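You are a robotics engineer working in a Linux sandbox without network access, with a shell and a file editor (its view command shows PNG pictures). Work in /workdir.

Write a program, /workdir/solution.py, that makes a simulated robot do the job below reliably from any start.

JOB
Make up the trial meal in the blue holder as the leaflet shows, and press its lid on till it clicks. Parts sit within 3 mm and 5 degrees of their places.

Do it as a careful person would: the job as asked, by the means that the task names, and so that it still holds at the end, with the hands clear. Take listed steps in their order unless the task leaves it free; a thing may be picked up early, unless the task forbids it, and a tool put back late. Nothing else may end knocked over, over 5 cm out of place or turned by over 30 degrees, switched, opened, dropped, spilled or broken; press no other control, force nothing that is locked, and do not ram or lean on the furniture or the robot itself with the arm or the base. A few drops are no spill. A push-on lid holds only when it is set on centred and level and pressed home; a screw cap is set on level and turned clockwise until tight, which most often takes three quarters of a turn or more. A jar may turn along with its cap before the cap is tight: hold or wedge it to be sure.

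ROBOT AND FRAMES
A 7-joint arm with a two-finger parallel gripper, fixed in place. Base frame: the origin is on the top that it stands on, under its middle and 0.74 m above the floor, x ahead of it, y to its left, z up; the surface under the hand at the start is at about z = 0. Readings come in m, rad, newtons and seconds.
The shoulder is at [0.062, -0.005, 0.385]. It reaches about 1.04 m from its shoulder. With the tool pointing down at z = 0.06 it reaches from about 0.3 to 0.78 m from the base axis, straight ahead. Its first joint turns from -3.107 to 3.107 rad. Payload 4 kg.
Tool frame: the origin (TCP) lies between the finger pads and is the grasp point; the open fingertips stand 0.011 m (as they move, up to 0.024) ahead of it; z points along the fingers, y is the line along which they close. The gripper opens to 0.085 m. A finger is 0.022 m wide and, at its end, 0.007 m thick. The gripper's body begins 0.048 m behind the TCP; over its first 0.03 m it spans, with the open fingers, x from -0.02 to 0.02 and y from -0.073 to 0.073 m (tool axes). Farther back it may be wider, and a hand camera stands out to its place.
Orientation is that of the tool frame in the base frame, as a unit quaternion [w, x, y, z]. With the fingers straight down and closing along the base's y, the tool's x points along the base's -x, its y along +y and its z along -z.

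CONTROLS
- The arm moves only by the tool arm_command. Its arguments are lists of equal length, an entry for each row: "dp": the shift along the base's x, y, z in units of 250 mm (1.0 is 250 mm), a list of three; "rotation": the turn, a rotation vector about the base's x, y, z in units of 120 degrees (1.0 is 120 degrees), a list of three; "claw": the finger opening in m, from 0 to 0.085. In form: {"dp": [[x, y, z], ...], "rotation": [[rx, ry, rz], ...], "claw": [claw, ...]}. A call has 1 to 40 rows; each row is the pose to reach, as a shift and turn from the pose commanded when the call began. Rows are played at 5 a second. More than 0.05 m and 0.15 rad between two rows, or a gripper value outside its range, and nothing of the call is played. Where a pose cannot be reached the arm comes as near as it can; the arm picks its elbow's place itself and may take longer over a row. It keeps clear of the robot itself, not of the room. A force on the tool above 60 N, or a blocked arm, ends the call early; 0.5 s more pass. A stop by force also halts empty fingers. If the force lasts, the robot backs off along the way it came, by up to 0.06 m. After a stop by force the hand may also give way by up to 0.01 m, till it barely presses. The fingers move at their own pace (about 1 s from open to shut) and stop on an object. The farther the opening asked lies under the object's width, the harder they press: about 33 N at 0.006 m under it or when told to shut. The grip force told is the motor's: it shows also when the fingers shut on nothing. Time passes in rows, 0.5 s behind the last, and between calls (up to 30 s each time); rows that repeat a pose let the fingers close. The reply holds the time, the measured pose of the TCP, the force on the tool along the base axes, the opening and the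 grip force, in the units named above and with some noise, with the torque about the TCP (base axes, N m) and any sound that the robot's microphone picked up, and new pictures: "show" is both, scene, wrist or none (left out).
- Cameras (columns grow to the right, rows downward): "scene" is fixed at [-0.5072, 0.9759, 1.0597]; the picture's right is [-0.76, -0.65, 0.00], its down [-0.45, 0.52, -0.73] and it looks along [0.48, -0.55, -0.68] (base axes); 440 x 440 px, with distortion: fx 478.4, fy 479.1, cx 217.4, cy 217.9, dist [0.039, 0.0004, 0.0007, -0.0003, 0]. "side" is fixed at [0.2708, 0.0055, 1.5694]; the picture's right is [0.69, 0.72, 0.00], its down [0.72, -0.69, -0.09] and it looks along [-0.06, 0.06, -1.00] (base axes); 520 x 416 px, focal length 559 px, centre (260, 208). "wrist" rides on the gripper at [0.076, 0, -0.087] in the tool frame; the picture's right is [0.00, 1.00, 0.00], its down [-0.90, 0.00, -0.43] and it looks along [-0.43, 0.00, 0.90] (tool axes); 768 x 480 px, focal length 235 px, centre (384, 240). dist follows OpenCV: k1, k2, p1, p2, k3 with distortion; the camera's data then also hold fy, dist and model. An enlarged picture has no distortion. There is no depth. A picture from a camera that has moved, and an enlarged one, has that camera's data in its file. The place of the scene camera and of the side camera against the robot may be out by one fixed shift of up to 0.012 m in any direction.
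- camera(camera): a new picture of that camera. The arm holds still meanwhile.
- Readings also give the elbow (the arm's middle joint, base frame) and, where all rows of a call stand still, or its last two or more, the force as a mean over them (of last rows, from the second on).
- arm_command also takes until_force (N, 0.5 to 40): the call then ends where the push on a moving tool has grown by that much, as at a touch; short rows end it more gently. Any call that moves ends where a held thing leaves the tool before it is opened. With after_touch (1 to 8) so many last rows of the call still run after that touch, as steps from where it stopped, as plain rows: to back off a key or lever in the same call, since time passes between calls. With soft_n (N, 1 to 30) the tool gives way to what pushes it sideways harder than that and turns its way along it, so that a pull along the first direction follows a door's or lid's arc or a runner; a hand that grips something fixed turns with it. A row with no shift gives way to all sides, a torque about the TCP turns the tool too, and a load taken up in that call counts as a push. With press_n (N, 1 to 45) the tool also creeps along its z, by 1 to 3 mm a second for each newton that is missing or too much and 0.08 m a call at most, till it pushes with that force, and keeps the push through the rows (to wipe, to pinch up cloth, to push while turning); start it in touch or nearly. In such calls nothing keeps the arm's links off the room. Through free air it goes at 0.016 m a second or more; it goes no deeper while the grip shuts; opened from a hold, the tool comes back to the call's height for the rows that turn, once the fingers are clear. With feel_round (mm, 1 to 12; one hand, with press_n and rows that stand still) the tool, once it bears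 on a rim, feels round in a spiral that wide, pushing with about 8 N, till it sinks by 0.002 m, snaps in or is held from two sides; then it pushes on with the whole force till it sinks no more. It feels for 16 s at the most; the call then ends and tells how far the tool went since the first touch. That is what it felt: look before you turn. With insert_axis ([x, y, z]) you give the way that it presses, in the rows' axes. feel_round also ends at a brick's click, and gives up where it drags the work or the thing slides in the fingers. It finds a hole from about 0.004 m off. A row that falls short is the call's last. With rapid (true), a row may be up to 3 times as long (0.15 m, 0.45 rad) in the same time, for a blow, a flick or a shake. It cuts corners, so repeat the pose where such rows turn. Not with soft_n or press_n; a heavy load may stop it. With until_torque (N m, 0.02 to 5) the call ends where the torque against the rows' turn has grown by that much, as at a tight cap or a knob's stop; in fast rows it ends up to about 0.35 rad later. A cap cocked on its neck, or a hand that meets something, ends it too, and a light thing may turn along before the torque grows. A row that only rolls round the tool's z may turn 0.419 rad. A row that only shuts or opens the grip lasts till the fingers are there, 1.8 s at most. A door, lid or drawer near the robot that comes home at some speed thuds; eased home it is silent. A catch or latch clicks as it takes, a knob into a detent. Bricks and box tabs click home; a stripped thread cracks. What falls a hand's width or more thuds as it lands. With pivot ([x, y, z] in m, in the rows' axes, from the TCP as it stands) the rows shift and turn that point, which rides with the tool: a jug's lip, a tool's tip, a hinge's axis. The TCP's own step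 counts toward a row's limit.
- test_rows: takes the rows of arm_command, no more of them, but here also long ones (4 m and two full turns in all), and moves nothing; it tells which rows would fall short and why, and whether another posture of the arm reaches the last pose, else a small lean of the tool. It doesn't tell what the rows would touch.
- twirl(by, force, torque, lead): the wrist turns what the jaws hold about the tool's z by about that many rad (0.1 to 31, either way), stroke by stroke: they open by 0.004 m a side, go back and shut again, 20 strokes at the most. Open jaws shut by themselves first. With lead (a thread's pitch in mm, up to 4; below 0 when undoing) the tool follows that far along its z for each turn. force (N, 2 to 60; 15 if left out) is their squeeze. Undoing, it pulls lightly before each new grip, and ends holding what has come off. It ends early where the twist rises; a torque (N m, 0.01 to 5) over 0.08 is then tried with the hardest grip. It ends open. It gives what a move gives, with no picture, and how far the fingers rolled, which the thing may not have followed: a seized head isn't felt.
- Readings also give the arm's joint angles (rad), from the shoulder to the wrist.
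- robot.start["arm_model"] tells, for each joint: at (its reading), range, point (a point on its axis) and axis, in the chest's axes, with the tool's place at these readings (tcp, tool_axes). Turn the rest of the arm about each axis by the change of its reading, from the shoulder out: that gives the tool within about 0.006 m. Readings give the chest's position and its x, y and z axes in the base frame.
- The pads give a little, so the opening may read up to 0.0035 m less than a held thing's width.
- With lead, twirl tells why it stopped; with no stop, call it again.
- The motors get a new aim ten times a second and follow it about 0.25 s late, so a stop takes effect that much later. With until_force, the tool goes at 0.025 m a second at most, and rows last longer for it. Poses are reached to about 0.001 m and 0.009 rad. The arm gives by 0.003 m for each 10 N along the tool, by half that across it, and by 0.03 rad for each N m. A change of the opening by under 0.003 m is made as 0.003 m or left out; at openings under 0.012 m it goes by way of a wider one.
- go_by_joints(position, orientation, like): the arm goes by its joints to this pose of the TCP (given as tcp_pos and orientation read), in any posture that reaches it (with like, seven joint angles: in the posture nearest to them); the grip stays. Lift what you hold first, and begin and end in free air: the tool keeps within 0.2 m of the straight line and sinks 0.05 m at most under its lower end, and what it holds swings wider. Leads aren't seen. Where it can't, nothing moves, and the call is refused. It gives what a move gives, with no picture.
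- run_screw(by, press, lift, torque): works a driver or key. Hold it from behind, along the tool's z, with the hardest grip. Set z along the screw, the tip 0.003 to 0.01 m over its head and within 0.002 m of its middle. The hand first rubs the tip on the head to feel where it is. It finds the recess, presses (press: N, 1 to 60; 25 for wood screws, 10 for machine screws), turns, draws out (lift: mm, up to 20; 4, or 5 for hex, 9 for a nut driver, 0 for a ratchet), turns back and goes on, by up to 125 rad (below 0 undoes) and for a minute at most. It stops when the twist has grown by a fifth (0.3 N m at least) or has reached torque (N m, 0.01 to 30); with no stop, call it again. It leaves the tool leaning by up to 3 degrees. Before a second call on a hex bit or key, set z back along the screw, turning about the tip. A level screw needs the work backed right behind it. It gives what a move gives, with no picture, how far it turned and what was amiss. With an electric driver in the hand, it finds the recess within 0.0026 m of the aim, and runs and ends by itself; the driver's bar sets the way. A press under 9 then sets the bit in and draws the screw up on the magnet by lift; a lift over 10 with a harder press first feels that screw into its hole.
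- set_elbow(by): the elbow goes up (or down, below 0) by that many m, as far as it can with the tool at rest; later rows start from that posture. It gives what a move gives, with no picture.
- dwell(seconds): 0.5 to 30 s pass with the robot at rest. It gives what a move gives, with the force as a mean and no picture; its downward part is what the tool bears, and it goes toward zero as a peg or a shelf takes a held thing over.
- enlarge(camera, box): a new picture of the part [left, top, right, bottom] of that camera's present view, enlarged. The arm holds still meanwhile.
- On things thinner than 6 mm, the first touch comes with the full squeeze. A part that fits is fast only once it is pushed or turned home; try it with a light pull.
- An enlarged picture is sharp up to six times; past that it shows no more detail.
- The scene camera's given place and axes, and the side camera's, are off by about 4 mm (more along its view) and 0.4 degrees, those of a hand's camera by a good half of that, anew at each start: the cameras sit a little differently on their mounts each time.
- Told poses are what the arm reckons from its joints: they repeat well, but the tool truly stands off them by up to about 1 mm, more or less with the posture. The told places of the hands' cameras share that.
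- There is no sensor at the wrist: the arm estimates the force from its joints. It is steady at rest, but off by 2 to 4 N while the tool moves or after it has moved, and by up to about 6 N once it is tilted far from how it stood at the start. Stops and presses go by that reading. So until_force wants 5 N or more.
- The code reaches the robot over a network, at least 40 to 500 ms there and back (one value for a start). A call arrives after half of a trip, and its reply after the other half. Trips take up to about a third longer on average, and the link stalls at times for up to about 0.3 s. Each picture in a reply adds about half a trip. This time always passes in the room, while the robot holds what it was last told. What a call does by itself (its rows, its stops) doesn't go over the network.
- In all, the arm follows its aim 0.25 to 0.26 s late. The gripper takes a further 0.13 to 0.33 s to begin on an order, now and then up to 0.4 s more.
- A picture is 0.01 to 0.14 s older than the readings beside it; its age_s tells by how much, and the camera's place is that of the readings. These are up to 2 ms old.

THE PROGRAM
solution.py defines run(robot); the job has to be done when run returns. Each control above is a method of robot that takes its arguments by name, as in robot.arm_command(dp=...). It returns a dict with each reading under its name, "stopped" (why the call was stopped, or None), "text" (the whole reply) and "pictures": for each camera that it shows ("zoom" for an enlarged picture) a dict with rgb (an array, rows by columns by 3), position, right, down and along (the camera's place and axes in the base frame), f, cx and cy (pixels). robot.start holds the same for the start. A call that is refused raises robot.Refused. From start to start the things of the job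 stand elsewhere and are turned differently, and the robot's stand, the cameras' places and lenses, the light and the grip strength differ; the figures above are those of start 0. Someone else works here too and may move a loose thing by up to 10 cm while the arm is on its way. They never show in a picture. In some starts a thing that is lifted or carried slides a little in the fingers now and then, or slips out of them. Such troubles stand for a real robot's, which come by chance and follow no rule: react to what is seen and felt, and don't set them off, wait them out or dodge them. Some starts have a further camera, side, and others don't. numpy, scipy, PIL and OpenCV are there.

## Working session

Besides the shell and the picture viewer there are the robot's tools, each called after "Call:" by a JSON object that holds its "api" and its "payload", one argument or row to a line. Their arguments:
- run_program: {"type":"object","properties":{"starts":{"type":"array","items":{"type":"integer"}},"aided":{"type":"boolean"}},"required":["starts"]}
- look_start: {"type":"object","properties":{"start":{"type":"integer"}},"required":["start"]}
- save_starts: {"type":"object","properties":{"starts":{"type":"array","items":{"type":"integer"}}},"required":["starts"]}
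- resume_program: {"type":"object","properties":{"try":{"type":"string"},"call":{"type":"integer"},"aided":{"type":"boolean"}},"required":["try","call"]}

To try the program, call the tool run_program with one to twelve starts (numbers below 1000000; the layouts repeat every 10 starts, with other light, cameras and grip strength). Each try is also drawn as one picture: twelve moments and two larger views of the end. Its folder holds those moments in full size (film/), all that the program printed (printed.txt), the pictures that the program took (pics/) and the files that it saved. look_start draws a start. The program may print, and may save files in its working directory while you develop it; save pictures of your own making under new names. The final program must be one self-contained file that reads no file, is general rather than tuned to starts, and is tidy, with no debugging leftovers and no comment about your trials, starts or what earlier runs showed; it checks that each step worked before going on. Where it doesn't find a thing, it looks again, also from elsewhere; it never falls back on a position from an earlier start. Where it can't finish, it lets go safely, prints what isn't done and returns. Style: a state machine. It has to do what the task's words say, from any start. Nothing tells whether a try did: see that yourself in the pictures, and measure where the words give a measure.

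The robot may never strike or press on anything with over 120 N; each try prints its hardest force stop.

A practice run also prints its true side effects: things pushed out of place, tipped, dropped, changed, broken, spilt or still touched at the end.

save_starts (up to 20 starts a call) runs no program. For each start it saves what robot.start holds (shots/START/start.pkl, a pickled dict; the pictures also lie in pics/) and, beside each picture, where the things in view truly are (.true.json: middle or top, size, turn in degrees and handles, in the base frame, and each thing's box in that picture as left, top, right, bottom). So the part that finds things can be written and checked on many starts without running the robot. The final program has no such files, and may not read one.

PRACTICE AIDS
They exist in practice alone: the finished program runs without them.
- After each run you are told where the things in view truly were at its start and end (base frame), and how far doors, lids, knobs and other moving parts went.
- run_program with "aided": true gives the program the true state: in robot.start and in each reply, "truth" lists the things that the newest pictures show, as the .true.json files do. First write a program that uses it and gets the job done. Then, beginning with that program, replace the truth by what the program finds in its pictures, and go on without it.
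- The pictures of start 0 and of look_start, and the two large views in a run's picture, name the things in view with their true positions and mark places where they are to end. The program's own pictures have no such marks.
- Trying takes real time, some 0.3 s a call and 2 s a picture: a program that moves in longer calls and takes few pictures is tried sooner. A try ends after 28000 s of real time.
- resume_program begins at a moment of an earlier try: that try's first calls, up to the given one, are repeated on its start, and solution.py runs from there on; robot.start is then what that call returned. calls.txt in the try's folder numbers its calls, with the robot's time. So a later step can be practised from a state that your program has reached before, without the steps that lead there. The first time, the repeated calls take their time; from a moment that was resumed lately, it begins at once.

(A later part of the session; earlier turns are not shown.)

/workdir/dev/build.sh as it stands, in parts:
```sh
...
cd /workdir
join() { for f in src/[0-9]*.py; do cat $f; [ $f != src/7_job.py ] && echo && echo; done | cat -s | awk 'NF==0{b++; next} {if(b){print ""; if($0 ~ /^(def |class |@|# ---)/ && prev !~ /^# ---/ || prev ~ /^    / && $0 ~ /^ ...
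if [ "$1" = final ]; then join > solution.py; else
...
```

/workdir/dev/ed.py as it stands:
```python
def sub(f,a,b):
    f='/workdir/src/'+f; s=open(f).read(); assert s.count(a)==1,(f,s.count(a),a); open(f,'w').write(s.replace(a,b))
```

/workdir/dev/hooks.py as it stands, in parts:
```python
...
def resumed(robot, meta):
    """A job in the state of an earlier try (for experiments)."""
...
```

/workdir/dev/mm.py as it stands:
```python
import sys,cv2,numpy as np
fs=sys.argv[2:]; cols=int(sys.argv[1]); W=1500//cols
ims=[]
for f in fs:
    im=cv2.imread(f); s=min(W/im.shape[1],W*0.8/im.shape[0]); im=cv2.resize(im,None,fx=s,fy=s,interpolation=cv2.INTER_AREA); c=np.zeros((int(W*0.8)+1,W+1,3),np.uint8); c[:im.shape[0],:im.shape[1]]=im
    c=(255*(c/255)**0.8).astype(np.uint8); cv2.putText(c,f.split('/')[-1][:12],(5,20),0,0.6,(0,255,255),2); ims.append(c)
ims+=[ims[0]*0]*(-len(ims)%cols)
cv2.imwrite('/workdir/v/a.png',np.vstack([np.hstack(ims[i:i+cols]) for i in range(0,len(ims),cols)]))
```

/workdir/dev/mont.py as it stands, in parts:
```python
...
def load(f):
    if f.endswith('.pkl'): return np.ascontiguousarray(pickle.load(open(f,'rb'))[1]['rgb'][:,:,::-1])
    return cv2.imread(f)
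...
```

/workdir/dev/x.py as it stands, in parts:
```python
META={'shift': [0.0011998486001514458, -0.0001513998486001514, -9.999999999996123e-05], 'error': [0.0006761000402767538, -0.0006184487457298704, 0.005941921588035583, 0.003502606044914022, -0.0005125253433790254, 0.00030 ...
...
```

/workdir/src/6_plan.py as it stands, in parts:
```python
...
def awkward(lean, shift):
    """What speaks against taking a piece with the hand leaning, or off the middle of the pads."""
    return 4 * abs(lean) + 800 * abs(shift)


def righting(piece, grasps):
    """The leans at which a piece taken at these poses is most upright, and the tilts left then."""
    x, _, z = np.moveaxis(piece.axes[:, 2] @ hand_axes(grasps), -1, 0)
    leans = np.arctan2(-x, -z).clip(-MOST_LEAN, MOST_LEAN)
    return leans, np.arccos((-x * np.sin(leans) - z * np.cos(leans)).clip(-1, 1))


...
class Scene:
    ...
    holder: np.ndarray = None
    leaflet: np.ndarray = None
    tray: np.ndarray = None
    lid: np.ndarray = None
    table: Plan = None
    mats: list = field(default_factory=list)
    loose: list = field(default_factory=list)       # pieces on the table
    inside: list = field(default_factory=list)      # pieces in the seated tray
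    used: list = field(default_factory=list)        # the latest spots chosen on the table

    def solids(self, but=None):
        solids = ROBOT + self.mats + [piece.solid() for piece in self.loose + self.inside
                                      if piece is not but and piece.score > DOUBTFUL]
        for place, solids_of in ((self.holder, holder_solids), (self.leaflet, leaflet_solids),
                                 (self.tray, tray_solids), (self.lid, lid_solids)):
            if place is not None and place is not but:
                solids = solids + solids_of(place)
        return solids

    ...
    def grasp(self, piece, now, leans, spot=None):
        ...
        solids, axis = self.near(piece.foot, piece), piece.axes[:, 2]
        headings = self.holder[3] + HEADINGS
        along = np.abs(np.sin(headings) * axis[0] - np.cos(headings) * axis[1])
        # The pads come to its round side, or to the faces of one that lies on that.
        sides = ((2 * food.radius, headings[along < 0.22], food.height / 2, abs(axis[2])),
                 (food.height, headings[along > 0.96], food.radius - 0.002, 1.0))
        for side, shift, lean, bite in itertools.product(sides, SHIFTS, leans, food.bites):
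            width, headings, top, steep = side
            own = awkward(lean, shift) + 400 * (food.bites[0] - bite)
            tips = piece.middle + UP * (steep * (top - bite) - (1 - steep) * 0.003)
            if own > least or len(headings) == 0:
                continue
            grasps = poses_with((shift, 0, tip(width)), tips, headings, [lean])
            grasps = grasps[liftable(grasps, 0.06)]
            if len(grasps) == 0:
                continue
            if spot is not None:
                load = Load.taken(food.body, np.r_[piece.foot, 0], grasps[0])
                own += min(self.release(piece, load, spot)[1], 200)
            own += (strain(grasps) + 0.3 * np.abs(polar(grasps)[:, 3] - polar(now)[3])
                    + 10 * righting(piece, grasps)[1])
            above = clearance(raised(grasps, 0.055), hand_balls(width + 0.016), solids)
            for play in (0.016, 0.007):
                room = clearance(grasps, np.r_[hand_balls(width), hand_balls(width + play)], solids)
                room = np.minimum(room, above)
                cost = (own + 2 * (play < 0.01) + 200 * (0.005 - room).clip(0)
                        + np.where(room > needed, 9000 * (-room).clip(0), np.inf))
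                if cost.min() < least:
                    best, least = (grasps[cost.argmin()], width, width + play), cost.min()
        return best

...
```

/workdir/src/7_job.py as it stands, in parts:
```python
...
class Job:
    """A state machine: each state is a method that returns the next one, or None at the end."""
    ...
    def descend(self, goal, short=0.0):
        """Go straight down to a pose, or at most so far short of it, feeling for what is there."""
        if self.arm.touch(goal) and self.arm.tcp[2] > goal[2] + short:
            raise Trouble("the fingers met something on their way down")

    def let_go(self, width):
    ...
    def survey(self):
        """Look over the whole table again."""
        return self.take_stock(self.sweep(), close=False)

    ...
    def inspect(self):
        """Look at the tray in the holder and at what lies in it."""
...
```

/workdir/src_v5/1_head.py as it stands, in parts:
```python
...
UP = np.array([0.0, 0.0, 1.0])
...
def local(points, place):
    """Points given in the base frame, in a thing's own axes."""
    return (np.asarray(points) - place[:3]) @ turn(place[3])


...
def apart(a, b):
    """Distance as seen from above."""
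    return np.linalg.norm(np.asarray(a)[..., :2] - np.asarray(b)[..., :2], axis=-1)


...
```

Call:
{"api": "run_program", "payload": {
  "starts": [111,125,126,127],
  "aided": true
}}

```text
start 111: the program ran to its end; ended at 1539 s after 697 calls; force stops 0; side effects: none; picture: runs/040_start111/film.png
truly, at the start (base frame, m): four-part tray middle [0.499, 0.113, 0.019], turned 131.0 degrees; frozen meatball middle [0.518, 0.391, 0.015], turned 164.0 degrees; frozen meatball middle [0.632, 0.415, 0.015], turned -58.0 degrees; frozen meatball middle [0.436, -0.095, 0.015], turned 149.0 degrees; frozen meatball middle [0.345, 0.327, 0.015], turned -50.0 degrees; frozen meatball middle [0.655, 0.18, 0.025], turned -169.0 degrees; frozen meatball middle [0.738, 0.276, 0.015], turned 110.0 degrees; gravy pellet middle [0.222, -0.364, 0.01], turned -102.0 degrees; gravy pellet middle [-0.03, -0.325, 0.02], turned 156.0 degrees; gravy pellet middle [0.078, -0.385, 0.02], turned -144.0 degrees; rice portion middle [0.088, -0.509, 0.012], turned -91.0 degrees; rice portion middle [0.014, -0.243, 0.022], turned -68.0 degrees; pea portion middle [0.162, -0.474, 0.011], turned -19.0 degrees; pea portion middle [-0.121, -0.205, 0.011], turned -177.0 degrees; pea portion middle [-0.096, -0.3, 0.011], turned -17.0 degrees; clear lid middle [0.162, -0.205, 0.013], turned -45.0 degrees
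truly, at the end (base frame, m): four-part tray middle [0.311, -0.028, 0.027], turned -135.0 degrees; frozen meatball middle [0.373, -0.02, 0.027], turned 154.0 degrees; frozen meatball middle [0.396, 0.004, 0.027], turned -156.0 degrees; frozen meatball middle [0.349, 0.003, 0.027], turned 165.0 degrees; frozen meatball middle [0.325, -0.02, 0.027], turned -96.0 degrees; frozen meatball middle [0.35, -0.043, 0.027], turned 136.0 degrees; frozen meatball middle [0.372, 0.027, 0.027], turned 142.0 degrees; gravy pellet middle [0.32, 0.032, 0.021], turned -73.0 degrees; gravy pellet middle [0.343, 0.056, 0.021], turned -145.0 degrees; gravy pellet middle [0.296, 0.009, 0.021], turned -84.0 degrees; rice portion middle [0.27, -0.031, 0.024], turned -31.0 degrees; rice portion middle [0.309, -0.069, 0.024], turned 68.0 degrees; pea portion middle [0.254, -0.086, 0.023], turned -66.0 degrees; pea portion middle [0.229, -0.059, 0.023], turned -12.0 degrees; pea portion middle [0.28, -0.11, 0.023], turned 148.0 degrees; clear lid middle [0.311, -0.028, 0.052], turned 45.0 degrees
place_food: SIMULATED slip
place_food: SIMULATED slip
place_food: SIMULATED slip
The meal is made up and closed.

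start 125: the program ran to its end; ended at 3051 s after 1271 calls; force stops 0; side effects: none; picture: runs/040_start125/film.png
truly, at the start (base frame, m): four-part tray middle [0.493, 0.236, 0.019], turned 137.0 degrees; frozen meatball middle [0.761, 0.24, 0.025], turned 92.0 degrees; frozen meatball middle [0.656, 0.497, 0.015], turned 178.0 degrees; frozen meatball middle [0.665, 0.032, 0.015], turned 150.0 degrees; frozen meatball middle [0.738, 0.437, 0.015], turned -96.0 degrees; frozen meatball middle [0.772, 0.148, 0.014], turned 38.0 degrees; frozen meatball middle [0.468, 0.501, 0.015], turned -179.0 degrees; gravy pellet middle [0.114, -0.439, 0.01], turned 74.0 degrees; gravy pellet middle [0.07, -0.247, 0.02], turned -65.0 degrees; gravy pellet middle [0.092, -0.304, 0.02], turned 136.0 degrees; rice portion middle [0.244, -0.448, 0.012], turned 53.0 degrees; rice portion middle [0.112, -0.203, 0.022], turned -42.0 degrees; pea portion middle [0.411, -0.149, 0.011], turned -42.0 degrees; pea portion middle [-0.054, -0.225, 0.011], turned 72.0 degrees; pea portion middle [0.315, -0.399, 0.011], turned 86.0 degrees; clear lid middle [0.264, -0.168, 0.013], turned -46.0 degrees
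truly, at the end (base frame, m): four-part tray middle [0.381, 0.043, 0.027], turned -135.0 degrees; frozen meatball middle [0.42, 0.028, 0.027], turned 26.0 degrees; frozen meatball middle [0.467, 0.075, 0.027], turned 99.0 degrees; frozen meatball middle [0.394, 0.052, 0.027], turned 146.0 degrees; frozen meatball middle [0.441, 0.098, 0.027], turned -79.0 degrees; frozen meatball middle [0.441, 0.052, 0.026], turned 113.0 degrees; frozen meatball middle [0.418, 0.076, 0.027], turned 138.0 degrees; gravy pellet middle [0.391, 0.102, 0.022], turned -144.0 degrees; gravy pellet middle [0.413, 0.126, 0.022], turned -18.0 degrees; gravy pellet middle [0.366, 0.08, 0.022], turned -180.0 degrees; rice portion middle [0.378, 0.001, 0.024], turned 68.0 degrees; rice portion middle [0.339, 0.039, 0.024], turned -88.0 degrees; pea portion middle [0.35, -0.041, 0.023], turned 32.0 degrees; pea portion middle [0.298, 0.013, 0.023], turned -120.0 degrees; pea portion middle [0.324, -0.011, 0.028], turned 130.0 degrees; clear lid middle [0.263, -0.168, 0.012], turned -46.0 degrees
place_food: SIMULATED slip
place_food: SIMULATED slip
place_food: SIMULATED slip
fetch_food: the fingers met something on their way down
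fetch_food: the fingers met something on their way down
fetch_food: the fingers met something on their way down
fetch_food: the fingers met something on their way down
fetch_food: the fingers met something on their way down
fetch_food: the fingers met something on their way down
fetch_food: the fingers met something on their way down
fetch_food: the fingers met something on their way down
fetch_food: the fingers met something on their way down
fetch_food: the fingers met something on their way down
Not done: a pea portion lies 3.3 mm off; the lid is not pressed home.

start 126: the program ran to its end; ended at 1743 s after 766 calls; force stops 0; side effects: none; picture: runs/040_start126/film.png
truly, at the start (base frame, m): four-part tray middle [0.517, 0.199, 0.019], turned 134.0 degrees; frozen meatball middle [0.742, 0.204, 0.025], turned -42.0 degrees; frozen meatball middle [0.455, 0.395, 0.015], turned 60.0 degrees; frozen meatball middle [0.624, 0.404, 0.025], turned -93.0 degrees; frozen meatball middle [0.626, 0.274, 0.025], turned -157.0 degrees; frozen meatball middle [0.788, 0.401, 0.015], turned -121.0 degrees; frozen meatball middle [0.677, 0.139, 0.015], turned -107.0 degrees; gravy pellet middle [0.229, -0.425, 0.01], turned 157.0 degrees; gravy pellet middle [0.186, -0.35, 0.02], turned -18.0 degrees; gravy pellet middle [0.29, -0.401, 0.01], turned 82.0 degrees; rice portion middle [-0.015, -0.309, 0.012], turned -82.0 degrees; rice portion middle [0.077, -0.159, 0.022], turned -65.0 degrees; pea portion middle [0.044, -0.242, 0.021], turned 39.0 degrees; pea portion middle [0.436, -0.097, 0.011], turned 23.0 degrees; pea portion middle [0.233, -0.302, 0.021], turned 70.0 degrees; clear lid middle [0.287, -0.164, 0.013], turned -39.0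 degrees
truly, at the end (base frame, m): four-part tray middle [0.382, 0.042, 0.027], turned -135.0 degrees; frozen meatball middle [0.443, 0.097, 0.027], turned -13.0 degrees; frozen meatball middle [0.396, 0.051, 0.026], turned 115.0 degrees; frozen meatball middle [0.466, 0.074, 0.027], turned -156.0 degrees; frozen meatball middle [0.419, 0.026, 0.027], turned 140.0 degrees; frozen meatball middle [0.419, 0.074, 0.027], turned -143.0 degrees; frozen meatball middle [0.442, 0.05, 0.027], turned -60.0 degrees; gravy pellet middle [0.39, 0.102, 0.021], turned 169.0 degrees; gravy pellet middle [0.413, 0.126, 0.021], turned 17.0 degrees; gravy pellet middle [0.366, 0.078, 0.021], turned 52.0 degrees; rice portion middle [0.378, 0.0, 0.024], turned -7.0 degrees; rice portion middle [0.34, 0.039, 0.024], turned -19.0 degrees; pea portion middle [0.299, 0.011, 0.023], turned 161.0 degrees; pea portion middle [0.325, -0.014, 0.023], turned 83.0 degrees; pea portion middle [0.349, -0.04, 0.023], turned 179.0 degrees; clear lid middle [0.382, 0.042, 0.052], turned 45.0 degrees
place_food: stopped in row 8: the held thing left the tool; the commanded pose is now the measured one
place_food: stopped in row 8: the held thing left the tool; the commanded pose is now the measured one
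place_food: SIMULATED slip
place_food: SIMULATED slip
place_food: SIMULATED slip
The meal is made up and closed.

start 127: the program ran to its end; ended at 1403 s after 716 calls; force stops 0; side effects: none; picture: runs/040_start127/film.png
truly, at the start (base frame, m): four-part tray middle [0.506, 0.099, 0.019], turned 131.0 degrees; frozen meatball middle [0.669, 0.188, 0.025], turned -25.0 degrees; frozen meatball middle [0.334, 0.177, 0.015], turned -89.0 degrees; frozen meatball middle [0.656, 0.408, 0.015], turned 153.0 degrees; frozen meatball middle [0.591, 0.198, 0.025], turned -88.0 degrees; frozen meatball middle [0.697, 0.338, 0.015], turned -96.0 degrees; frozen meatball middle [0.728, -0.046, 0.015], turned -5.0 degrees; gravy pellet middle [-0.097, -0.152, 0.01], turned -111.0 degrees; gravy pellet middle [0.172, -0.371, 0.02], turned 22.0 degrees; gravy pellet middle [0.043, -0.253, 0.02], turned -145.0 degrees; rice portion middle [0.253, -0.497, 0.012], turned -90.0 degrees; rice portion middle [0.176, -0.554, 0.012], turned 14.0 degrees; pea portion middle [0.299, -0.388, 0.011], turned -165.0 degrees; pea portion middle [0.195, -0.452, 0.011], turned 112.0 degrees; pea portion middle [-0.085, -0.407, 0.011], turned -160.0 degrees; clear lid middle [0.176, -0.212, 0.013], turned -43.0 degrees
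truly, at the end (base frame, m): four-part tray middle [0.312, -0.028, 0.027], turned -135.0 degrees; frozen meatball middle [0.373, -0.02, 0.027], turned -8.0 degrees; frozen meatball middle [0.349, 0.005, 0.027], turned -117.0 degrees; frozen meatball middle [0.372, 0.027, 0.027], turned 168.0 degrees; frozen meatball middle [0.325, -0.019, 0.027], turned -108.0 degrees; frozen meatball middle [0.396, 0.003, 0.027], turned -167.0 degrees; frozen meatball middle [0.35, -0.044, 0.027], turned 174.0 degrees; gravy pellet middle [0.344, 0.055, 0.021], turned -37.0 degrees; gravy pellet middle [0.32, 0.032, 0.021], turned 54.0 degrees; gravy pellet middle [0.297, 0.008, 0.021], turned -111.0 degrees; rice portion middle [0.309, -0.069, 0.024], turned -44.0 degrees; rice portion middle [0.27, -0.031, 0.024], turned 43.0 degrees; pea portion middle [0.254, -0.085, 0.023], turned -60.0 degrees; pea portion middle [0.228, -0.059, 0.023], turned -145.0 degrees; pea portion middle [0.28, -0.11, 0.023], turned 1.0 degrees; clear lid middle [0.312, -0.028, 0.052], turned 45.0 degrees
place_food: SIMULATED slip
place_food: SIMULATED slip
place_food: SIMULATED slip
The meal is made up and closed.
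```

```bash
cd /workdir; grep -n -E "SIMUL" runs/040_start125/log.txt; grep -E "STATE (nudge|fetch_food)|TROUBLE|identify|piece" runs/040_start125/log.txt | tail -75 | cut -c1-170 | head -60; ls runs/040_start125/p*examine.png | tail -4
```

```text
399: 639.3 TROUBLE place_food SIMULATED slip
562: 963.0 TROUBLE place_food SIMULATED slip
770:1287.2 TROUBLE place_food SIMULATED slip
 873.8  piece [0.3795 0.017  0.012 ] [0. 0.] err [-0.5  0. ] z 0.058 tilt 0 yaw 110.0 grip 0.0266 5.3 lean -6 foot [0.0044 0.     0.0356]
 890.3 STATE nudge ('meatball', array([0.4414, 0.1002, 0.012 ]))
 920.9 STATE fetch_food ('rice portion', array([ 0.1102, -0.2021,  0.    ]))
 957.1  piece [ 0.1118 -0.2023  0.01  ] [0. 0.] err [-0.2  0.7] z 0.058 tilt 0 yaw -42.0 grip 0.0448 5.0 lean 16 foot [0.0048 0.     0.0378]
 963.0 TROUBLE place_food SIMULATED slip
1026.0 STATE fetch_food ('rice portion', array([ 0.244 , -0.0672,  0.    ]))
1057.5  piece [ 0.2441 -0.0619  0.01  ] [0. 0.] err [-0.9  1.1] z 0.057 tilt 180 yaw -75.0 grip 0.0448 7.0 lean 16 foot [0.0054 0.     0.0374]
1069.1 STATE fetch_food ('rice portion', array([ 0.2419, -0.4456,  0.    ]))
1090.1  piece [ 0.2442 -0.4471  0.    ] [0. 0.] err [1.2 0.9] z 0.057 tilt 0 yaw 53.0 grip 0.0448 6.4 lean 0 foot [-0.0001  0.      0.0388]
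1109.9 STATE fetch_food ('pea portion', array([-0.0559, -0.231 ,  0.    ]))
1140.7  piece [-0.0542 -0.2253  0.    ] [0. 0.] err [-0.2 -0.3] z 0.058 tilt 0 yaw 72.0 grip 0.0311 6.2 lean 12 foot [0.0031 0.     0.0357]
1164.7 STATE nudge ('pea portion', array([ 0.3111, -0.0019,  0.012 ]))
1188.9 STATE fetch_food ('pea portion', array([ 0.4123, -0.1497,  0.    ]))
1210.3  piece [ 0.411  -0.1488  0.    ] [0. 0.] err [-0.   0.2] z 0.058 tilt 0 yaw -42.0 grip 0.0311 7.1 lean 4 foot [0.0007 0.     0.035 ]
1227.6 STATE nudge ('pea portion', array([ 0.3336, -0.0233,  0.012 ]))
1252.5 STATE fetch_food ('pea portion', array([ 0.3159, -0.3993,  0.    ]))
1278.7  piece [ 0.3153 -0.3986  0.    ] [0. 0.] err [1.3 0.4] z 0.058 tilt 0 yaw 86.0 grip 0.0311 7.6 lean 4 foot [0.0011 0.     0.0375]
1287.2 TROUBLE place_food SIMULATED slip
1372.6    identify 5 pea portion z 28 tilt 91 score 0.84 | truth pea portion tilt 90 err [0. 1. 0.] uv [81.6, -1.5]
1372.6 STATE nudge ('pea portion', array([ 0.3233, -0.0133,  0.0172]))
1431.5    identify 5 pea portion z 28 tilt 89 score 0.85 | truth pea portion tilt 90 err [-1. -0.  0.] uv [80.2, -1.5]
1431.5 STATE nudge ('pea portion', array([ 0.3234, -0.0132,  0.0171]))
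1487.5    identify 5 pea portion z 29 tilt 89 score 0.86 | truth pea portion tilt 90 err [-0.  0.  1.] uv [80.2, -1.5]
1487.5 STATE nudge ('pea portion', array([ 0.3235, -0.013 ,  0.0175]))
1540.6    identify 5 pea portion z 28 tilt 91 score 0.86 | truth pea portion tilt 90 err [-0. -0.  0.] uv [80.2, -1.5]
1540.6 STATE fetch_food ('pea portion', array([ 0.3236, -0.0131,  0.0173]))
1561.4 TROUBLE fetch_food the fingers met something on their way down
1642.3    identify 5 pea portion z 28 tilt 90 score 0.86 | truth pea portion tilt 90 err [-1. -0.  0.] uv [80.2, -1.5]
1642.3 STATE nudge ('pea portion', array([ 0.3233, -0.0132,  0.0172]))
1691.6    identify 5 pea portion z 28 tilt 91 score 0.89 | truth pea portion tilt 90 err [-0.  0.  0.] uv [78.7, -1.5]
1691.6 STATE fetch_food ('pea portion', array([ 0.3248, -0.0117,  0.0175]))
1708.2 TROUBLE fetch_food the fingers met something on their way down
1792.8    identify 5 pea portion z 29 tilt 90 score 0.89 | truth pea portion tilt 90 err [-0.  0.  1.] uv [78.7, -1.5]
1792.8 STATE nudge ('pea portion', array([ 0.3246, -0.0117,  0.0176]))
1841.2    identify 5 pea portion z 28 tilt 89 score 0.88 | truth pea portion tilt 90 err [-0.  0.  0.] uv [78.7, -1.5]
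1841.2 STATE fetch_food ('pea portion', array([ 0.3247, -0.0117,  0.0174]))
1855.0 TROUBLE fetch_food the fingers met something on their way down
1939.5    identify 5 pea portion z 28 tilt 90 score 0.88 | truth pea portion tilt 90 err [-0.  0.  0.] uv [78.7, -1.5]
1939.5 STATE nudge ('pea portion', array([ 0.3246, -0.0116,  0.0172]))
1995.0    identify 5 pea portion z 28 tilt 89 score 0.88 | truth pea portion tilt 90 err [-0.  0.  0.] uv [79.4, -2.2]
1995.0 STATE fetch_food ('pea portion', array([ 0.324 , -0.0116,  0.0175]))
2015.0 TROUBLE fetch_food the fingers met something on their way down
2097.7    identify 5 pea portion z 28 tilt 90 score 0.88 | truth pea portion tilt 90 err [-0.  0.  0.] uv [79.4, -2.2]
2097.7 STATE nudge ('pea portion', array([ 0.324 , -0.0116,  0.0174]))
2149.9    identify 5 pea portion z 28 tilt 89 score 0.88 | truth pea portion tilt 90 err [-1.  0.  0.] uv [78.0, -2.2]
2149.9 STATE fetch_food ('pea portion', array([ 0.3242, -0.0108,  0.0173]))
2163.8 TROUBLE fetch_food the fingers met something on their way down
2245.3    identify 5 pea portion z 28 tilt 90 score 0.87 | truth pea portion tilt 90 err [-1.  0.  0.] uv [78.0, -2.2]
2245.3 STATE nudge ('pea portion', array([ 0.3243, -0.0108,  0.0172]))
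2293.2    identify 5 pea portion z 28 tilt 89 score 0.88 | truth pea portion tilt 90 err [-1. -0.  0.] uv [77.3, -2.9]
2293.2 STATE fetch_food ('pea portion', array([ 0.3245, -0.01  ,  0.0172]))
2307.3 TROUBLE fetch_food the fingers met something on their way down
2389.5    identify 5 pea portion z 28 tilt 89 score 0.88 | truth pea portion tilt 90 err [-0. -0.  0.] uv [77.3, -2.9]
2389.5 STATE nudge ('pea portion', array([ 0.3245, -0.0101,  0.0172]))
2438.1    identify 5 pea portion z 28 tilt 89 score 0.87 | truth pea portion tilt 90 err [-0.  0.  0.] uv [77.3, -2.9]
2438.1 STATE fetch_food ('pea portion', array([ 0.3247, -0.0097,  0.0175]))
2452.4 TROUBLE fetch_food the fingers met something on their way down
2536.2    identify 5 pea portion z 28 tilt 89 score 0.89 | truth pea portion tilt 90 err [-0.  0.  0.] uv [77.3, -2.9]
2536.2 STATE nudge ('pea portion', array([ 0.3246, -0.0099,  0.0173]))
2591.3    identify 5 pea portion z 28 tilt 90 score 0.86 | truth pea portion tilt 90 err [-0.  0.  0.] uv [77.3, -2.9]
runs/040_start125/p1264_examine.png
runs/040_start125/p1266_examine.png
runs/040_start125/p1268_examine.png
runs/040_start125/p1270_examine.png
```

```bash
cd /workdir; python3 dev/mm.py 3 $(ls runs/040_start125/p*inspect.png | tail -1) $(ls runs/040_start125/p*examine.png | tail -4); awk '$1>1540 && $1<1565' runs/040_start125/log.txt | cut -c1-200 | tail -8; awk '$1>1690 && $1<1710' runs/040_start125/log.txt | cut -c1-200 | tail -8
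```

```text
1556.5   #653 arm 1  [0.3242, -0.0146, 0.0891] w 0.0381 0.2 F [0.4, -3.4, 1.5] q [-0.2, 0.69, -0.12, 2.4, 0.25, 0.11, -0.92]   
1558.2   #654 arm 4  [0.3243, -0.0143, 0.0903] w 0.0381 0.0 F [0.9, -1.2, 0.7] q [-0.18, 0.68, -0.11, 2.41, 0.25, 0.11, -0.93]   
1559.2   #655 arm 1  [0.3255, -0.0145, 0.0902] w 0.0381 0.0 F [0.9, -1.3, 0.1] q [-0.18, 0.68, -0.11, 2.4, 0.25, 0.12, -0.93]   
1561.4   #656 arm 8 {'until_force': 6.0} [0.3239, -0.0137, 0.0685] w 0.0381 0.7 F [-1.6, -0.8, 1.7] q [-0.15, 0.76, -0.07, 2.41, 0.25, 0.03, -0.93] stopped in row 7: the force on the tool changed by a
1561.4 TROUBLE fetch_food the fingers met something on their way down
1561.4 STATE recover ('pea portion', array([ 0.3236, -0.0131,  0.0173]))
1563.3   #657 arm 5  [0.3245, -0.0139, 0.12] w 0.0381 0.0 F [0.4, -1.9, -0.1] q [-0.24, 0.58, -0.18, 2.4, 0.22, 0.23, -0.91]   
1563.3 STATE survey ('pea portion', array([ 0.3236, -0.0131,  0.0173]))
1691.6 STATE fetch_food ('pea portion', array([ 0.3248, -0.0117,  0.0175]))
1701.5   #713 arm 10  [0.3252, -0.0116, 0.0985] w 0.0381 0.1 F [-1.1, -0.8, 0.7] q [-0.09, 0.64, -0.05, 2.46, 0.72, 0.04, -1.46]   
1703.2   #714 arm 4  [0.3251, -0.0116, 0.0935] w 0.0381 0.1 F [0.0, 0.5, 1.6] q [-0.06, 0.66, -0.02, 2.46, 0.72, 0.01, -1.46]   
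1704.3   #715 arm 1  [0.3253, -0.0116, 0.0936] w 0.0381 0.0 F [-0.1, 0.6, 1.7] q [-0.06, 0.66, -0.02, 2.46, 0.72, 0.01, -1.46]   
1705.9   #716 arm 4  [0.3249, -0.0118, 0.0925] w 0.0381 0.1 F [-0.2, 1.5, 1.6] q [-0.08, 0.66, -0.03, 2.46, 0.73, 0.03, -1.45]   
1708.2   #717 arm 8 {'until_force': 6.0} [0.3242, -0.0117, 0.0684] w 0.0381 0.1 F [-1.4, -2.6, 0.7] q [0.02, 0.75, 0.09, 2.46, 0.71, -0.1, -1.44] stopped in row 7: the force on the tool changed by as 
1708.2 TROUBLE fetch_food the fingers met something on their way down
1708.2 STATE recover ('pea portion', array([ 0.3248, -0.0117,  0.0175]))
```

View /workdir/v/a.png

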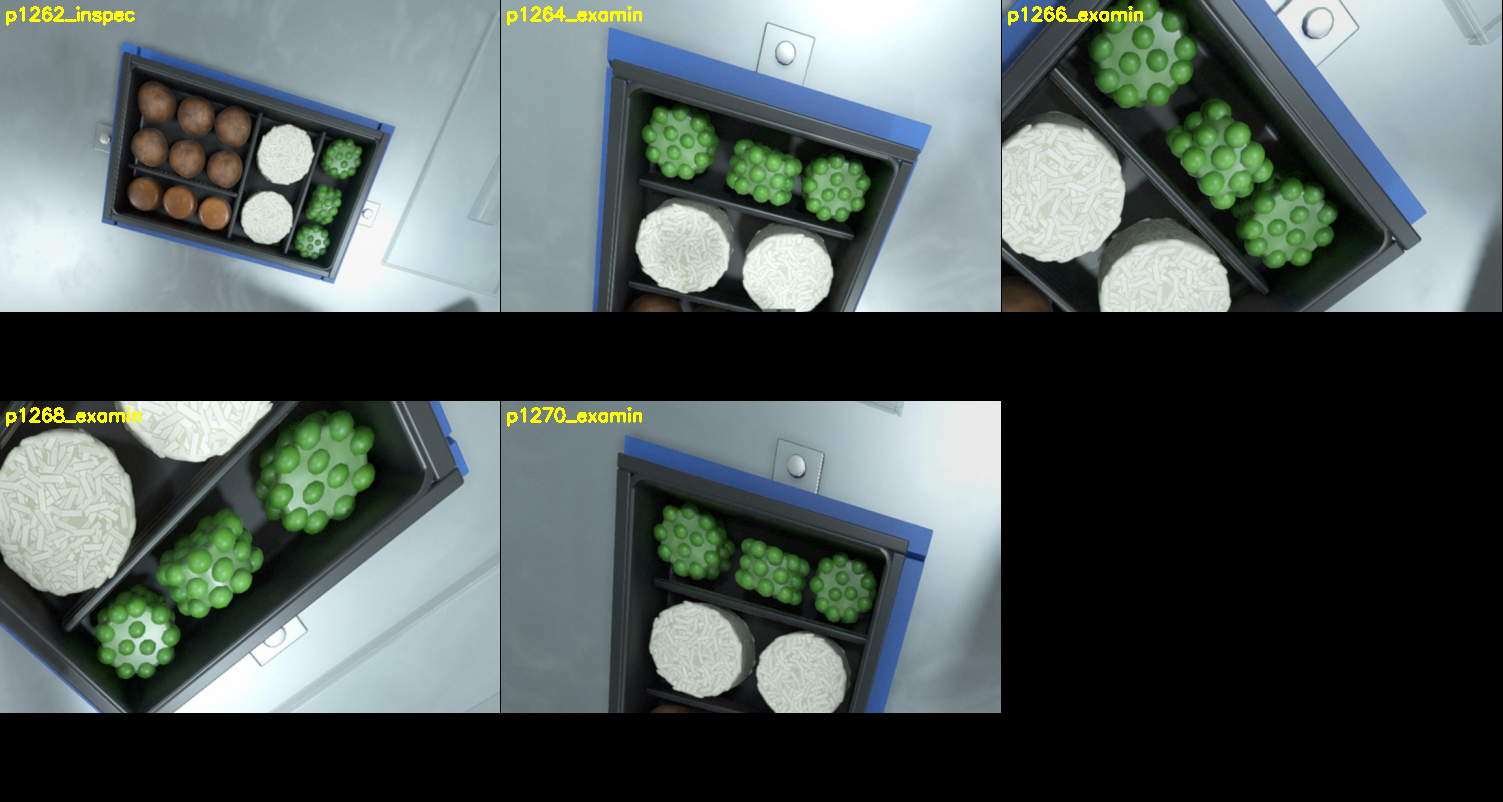

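```bash
cd /workdir; ls -t dev | head -30; grep -l resumed dev/*.py | head; f=$(grep -l "resumed(" dev/*.py | grep -v hooks | xargs ls -t | head -1); echo $f; cat $f; awk '$1>1280 && $1<1375' runs/040_start125/log.txt | grep -E "STATE|PIC" | cut -c1-120 | tail -12
```

```text
whole.py
q6.py
q5.py
q4.py
grips.py
geo.py
g5.py
g4.py
g3.py
g2.py
g1.py
q3.py
q2.py
q1.py
mm.py
stress1.py
fake.py
hooks.py
f10.py
f11.py
f10_1.pkl
f10_0.pkl
f9.py
f8.py
f7.py
f6.py
strays.py
f5.py
f4.py
stress0.py
dev/e1.py
dev/e2.py
dev/e3.py
dev/e5.py
dev/hooks.py
dev/x.py
dev/x.py
META={'shift': [0.0011998486001514458, -0.0001513998486001514, -9.999999999996123e-05], 'error': [0.0006761000402767538, -0.0006184487457298704, 0.005941921588035583, 0.003502606044914022, -0.0005125253433790254, 0.0003001546903629603], 'white': [0.8966480493545532, 1.0321100950241089, 1.0706896781921387], 'holder': [0.2400437779522221, 0.20060358929966127, 0.0, -1.5688228831606237], 'tray': [0.2400437779522221, 0.20060358929966127, 0.008, -1.5688228831606237], 'lid': [0.3037230484784507, -0.03036843390931418, 0.0, -0.032933141405613764], 'leaflet': [0.4847718041490142, 0.28359723511166157, 0.0, -1.7627825445142729], 'width': 0.035}
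def _run(robot):
    j=resumed(robot,META); c=j.scene; arm=j.arm
    j.inspect()
    for extra in (0,0.003):
        j.slot,j.piece=c.filling(MEATBALL)[5]; j.piece.sure=True
        gap=j.slot-j.piece.foot; aim=j.slot+gap/np.linalg.norm(gap)*extra
        first,last,away,width=c.shove(j.piece,j.slot); log('plan',first,last,width,'rel',local(first[:3]+hand_axes(first)[:,2]*tip(width),np.r_[j.piece.middle,c.tray[3]]),np.degrees(wrap(first[3]-c.tray[3])))
        last[:3]+=aim-j.slot; away=last; j.piece.foot=j.piece.foot
        arm.grip(width); j.move(raised(first, HOVER_HEIGHT + tip(width) - first[2]))
        arm.follow(arm.line(raised(first, 0.028)), exact=True); j.descend(raised(first, 0.004)); arm.play(raised(first, [0.002, 0.001, 0, 0]))
        j.picture(around(j.piece.middle,0.035)); log(near_ball(j))
        arm.touch(last, 8.0, 0.0015)
        j.picture(around(j.piece.middle,0.035)); log(near_ball(j))
        arm.play(raised(away, [0, 0, 0.001, 0.003, 0.008])); j.let_go(width); j.inspect(); log(near_ball(j))
def near_ball(j):
    return min([t for t in _S['truth'] if 'meatball' in t['name']],key=lambda t:apart(t['centre'],j.slot))
1331.9   #564 PIC p0564_survey
1335.7   #566 PIC p0566_survey
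1342.5   #569 PIC p0569_survey
1345.7   #571 PIC p0571_survey
1345.7 STATE inspect ('pea portion', array([ 0.3153, -0.3986,  0.    ]))
1354.8   #573 PIC p0573_inspect
1354.8 STATE examine ('pea portion', array([ 0.3232, -0.0135,  0.012 ]))
1359.6   #575 PIC p0575_examine
1362.6   #577 PIC p0577_examine
1367.2   #579 PIC p0579_examine
1372.6   #581 PIC p0581_examine
1372.6 STATE nudge ('pea portion', array([ 0.3233, -0.0133,  0.0172]))
```

```bash
cd /workdir/dev; python3 - <<'E'
from ed import sub
sub('6_plan.py', '''    used: list = field(default_factory=list)        # the latest spots chosen on the table
''', '''    used: list = field(default_factory=list)        # the latest spots chosen on the table
    blocked: list = field(default_factory=list)     # poses that the fingers did not get down to
''')
sub('6_plan.py', '''            own = awkward(lean, shift) + 400 * (food.bites[0] - bite)
            tips = piece.middle + UP * (steep * (top - bite) - (1 - steep) * 0.003)
            if own > least''', '''            spared = food.bites[0] - bite
            over_axis = (1 - steep) * (3.3 * spared - 0.003)    # of one that lies on its side
            own = awkward(lean, shift) + 400 * spared + 1000 * max(over_axis, 0)
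            tips = piece.middle + UP * (steep * (top - bite) + over_axis)
            width = np.sqrt(width ** 2 - 4 * max(over_axis, 0) ** 2)
            if own > least''')
sub('6_plan.py', '''                    + 10 * righting(piece, grasps)[1])
''', '''                    + 10 * righting(piece, grasps)[1]
                    + sum(40 * (np.abs(np.sin(grasps[:, 3] - pose[3])) < 0.2)
                          for pose in self.blocked if apart(pose, piece.foot) < 0.025))
''')
sub('7_job.py', '''goal[2] + short:
''', '''goal[2] + short:
            self.scene.blocked.append(goal)
''')
E
cd ..; python3 - <<'E'
import pickle, numpy as np
m=pickle.load(open('runs/040_start125/p0571_survey.pkl','rb'))
M={k:(None if m[k] is None else np.asarray(m[k]).tolist()) for k in ('shift','error','white','holder','tray','lid','leaflet','width')}
open('dev/x.py','w').write('META='+repr(M)+'''
_init = Job.__init__
def _run(robot):
    j=resumed(robot,META); c=j.scene
    j.survey(); j.inspect()
    for p in c.inside: p.sure = apart(local(p.foot, c.tray), (0.08, 0)) > 0.015
    state=j.decide
    for _ in range(40):
        try: state=state()
        except Trouble as e:
            print(state.__name__, e); state=j.recover
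        if state is None or state==j.fetch_lid: break
''')
E
dev/build.sh dev/x.py; sed -n '570,573p' runs/040_start125/calls.txt | cut -c1-120
```

```text
2066 solution.py
570 1345.7 s arm_command
571 1346.0 s enlarge
572 1354.8 s arm_command
573 1355.1 s enlarge
```

Call:
{"api": "resume_program", "payload": {
  "try": "040_start125",
  "call": 571,
  "aided": true
}}

```text
start 125: the program ran to its end; ended at 2082 s after 309 calls; force stops 0; side effects: none; picture: runs/041_start125/film.png
truly, at the start (base frame, m): four-part tray middle [0.493, 0.236, 0.019], turned 137.0 degrees; frozen meatball middle [0.761, 0.24, 0.025], turned 92.0 degrees; frozen meatball middle [0.656, 0.497, 0.015], turned 178.0 degrees; frozen meatball middle [0.665, 0.032, 0.015], turned 150.0 degrees; frozen meatball middle [0.738, 0.437, 0.015], turned -96.0 degrees; frozen meatball middle [0.772, 0.148, 0.014], turned 38.0 degrees; frozen meatball middle [0.468, 0.501, 0.015], turned -179.0 degrees; gravy pellet middle [0.114, -0.439, 0.01], turned 74.0 degrees; gravy pellet middle [0.07, -0.247, 0.02], turned -65.0 degrees; gravy pellet middle [0.092, -0.304, 0.02], turned 136.0 degrees; rice portion middle [0.244, -0.448, 0.012], turned 53.0 degrees; rice portion middle [0.112, -0.203, 0.022], turned -42.0 degrees; pea portion middle [0.411, -0.149, 0.011], turned -42.0 degrees; pea portion middle [-0.054, -0.225, 0.011], turned 72.0 degrees; pea portion middle [0.315, -0.399, 0.011], turned 86.0 degrees; clear lid middle [0.264, -0.168, 0.013], turned -46.0 degrees
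truly, at the end (base frame, m): four-part tray middle [0.382, 0.044, 0.027], turned -135.0 degrees; frozen meatball middle [0.42, 0.029, 0.027], turned 26.0 degrees; frozen meatball middle [0.468, 0.075, 0.027], turned 99.0 degrees; frozen meatball middle [0.395, 0.052, 0.027], turned 146.0 degrees; frozen meatball middle [0.442, 0.099, 0.027], turned -79.0 degrees; frozen meatball middle [0.442, 0.052, 0.026], turned 113.0 degrees; frozen meatball middle [0.419, 0.076, 0.027], turned 138.0 degrees; gravy pellet middle [0.391, 0.103, 0.022], turned -144.0 degrees; gravy pellet middle [0.414, 0.127, 0.022], turned -18.0 degrees; gravy pellet middle [0.367, 0.08, 0.022], turned -180.0 degrees; rice portion middle [0.379, 0.001, 0.024], turned 68.0 degrees; rice portion middle [0.34, 0.04, 0.024], turned -88.0 degrees; pea portion middle [0.351, -0.041, 0.023], turned 32.0 degrees; pea portion middle [0.3, 0.012, 0.023], turned -120.0 degrees; pea portion middle [0.327, -0.013, 0.028], turned 134.0 degrees; clear lid middle [0.263, -0.168, 0.012], turned -46.0 degrees
fetch_food stopped in row 3: the held thing left the tool; the commanded pose is now the measured one
fetch_food the fingers did not shut on a pea portion
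fetch_food stopped in row 3: the held thing left the tool; the commanded pose is now the measured one
put_aside the hand has lost what it held
fetch_food stopped in row 3: the held thing left the tool; the commanded pose is now the measured one
```

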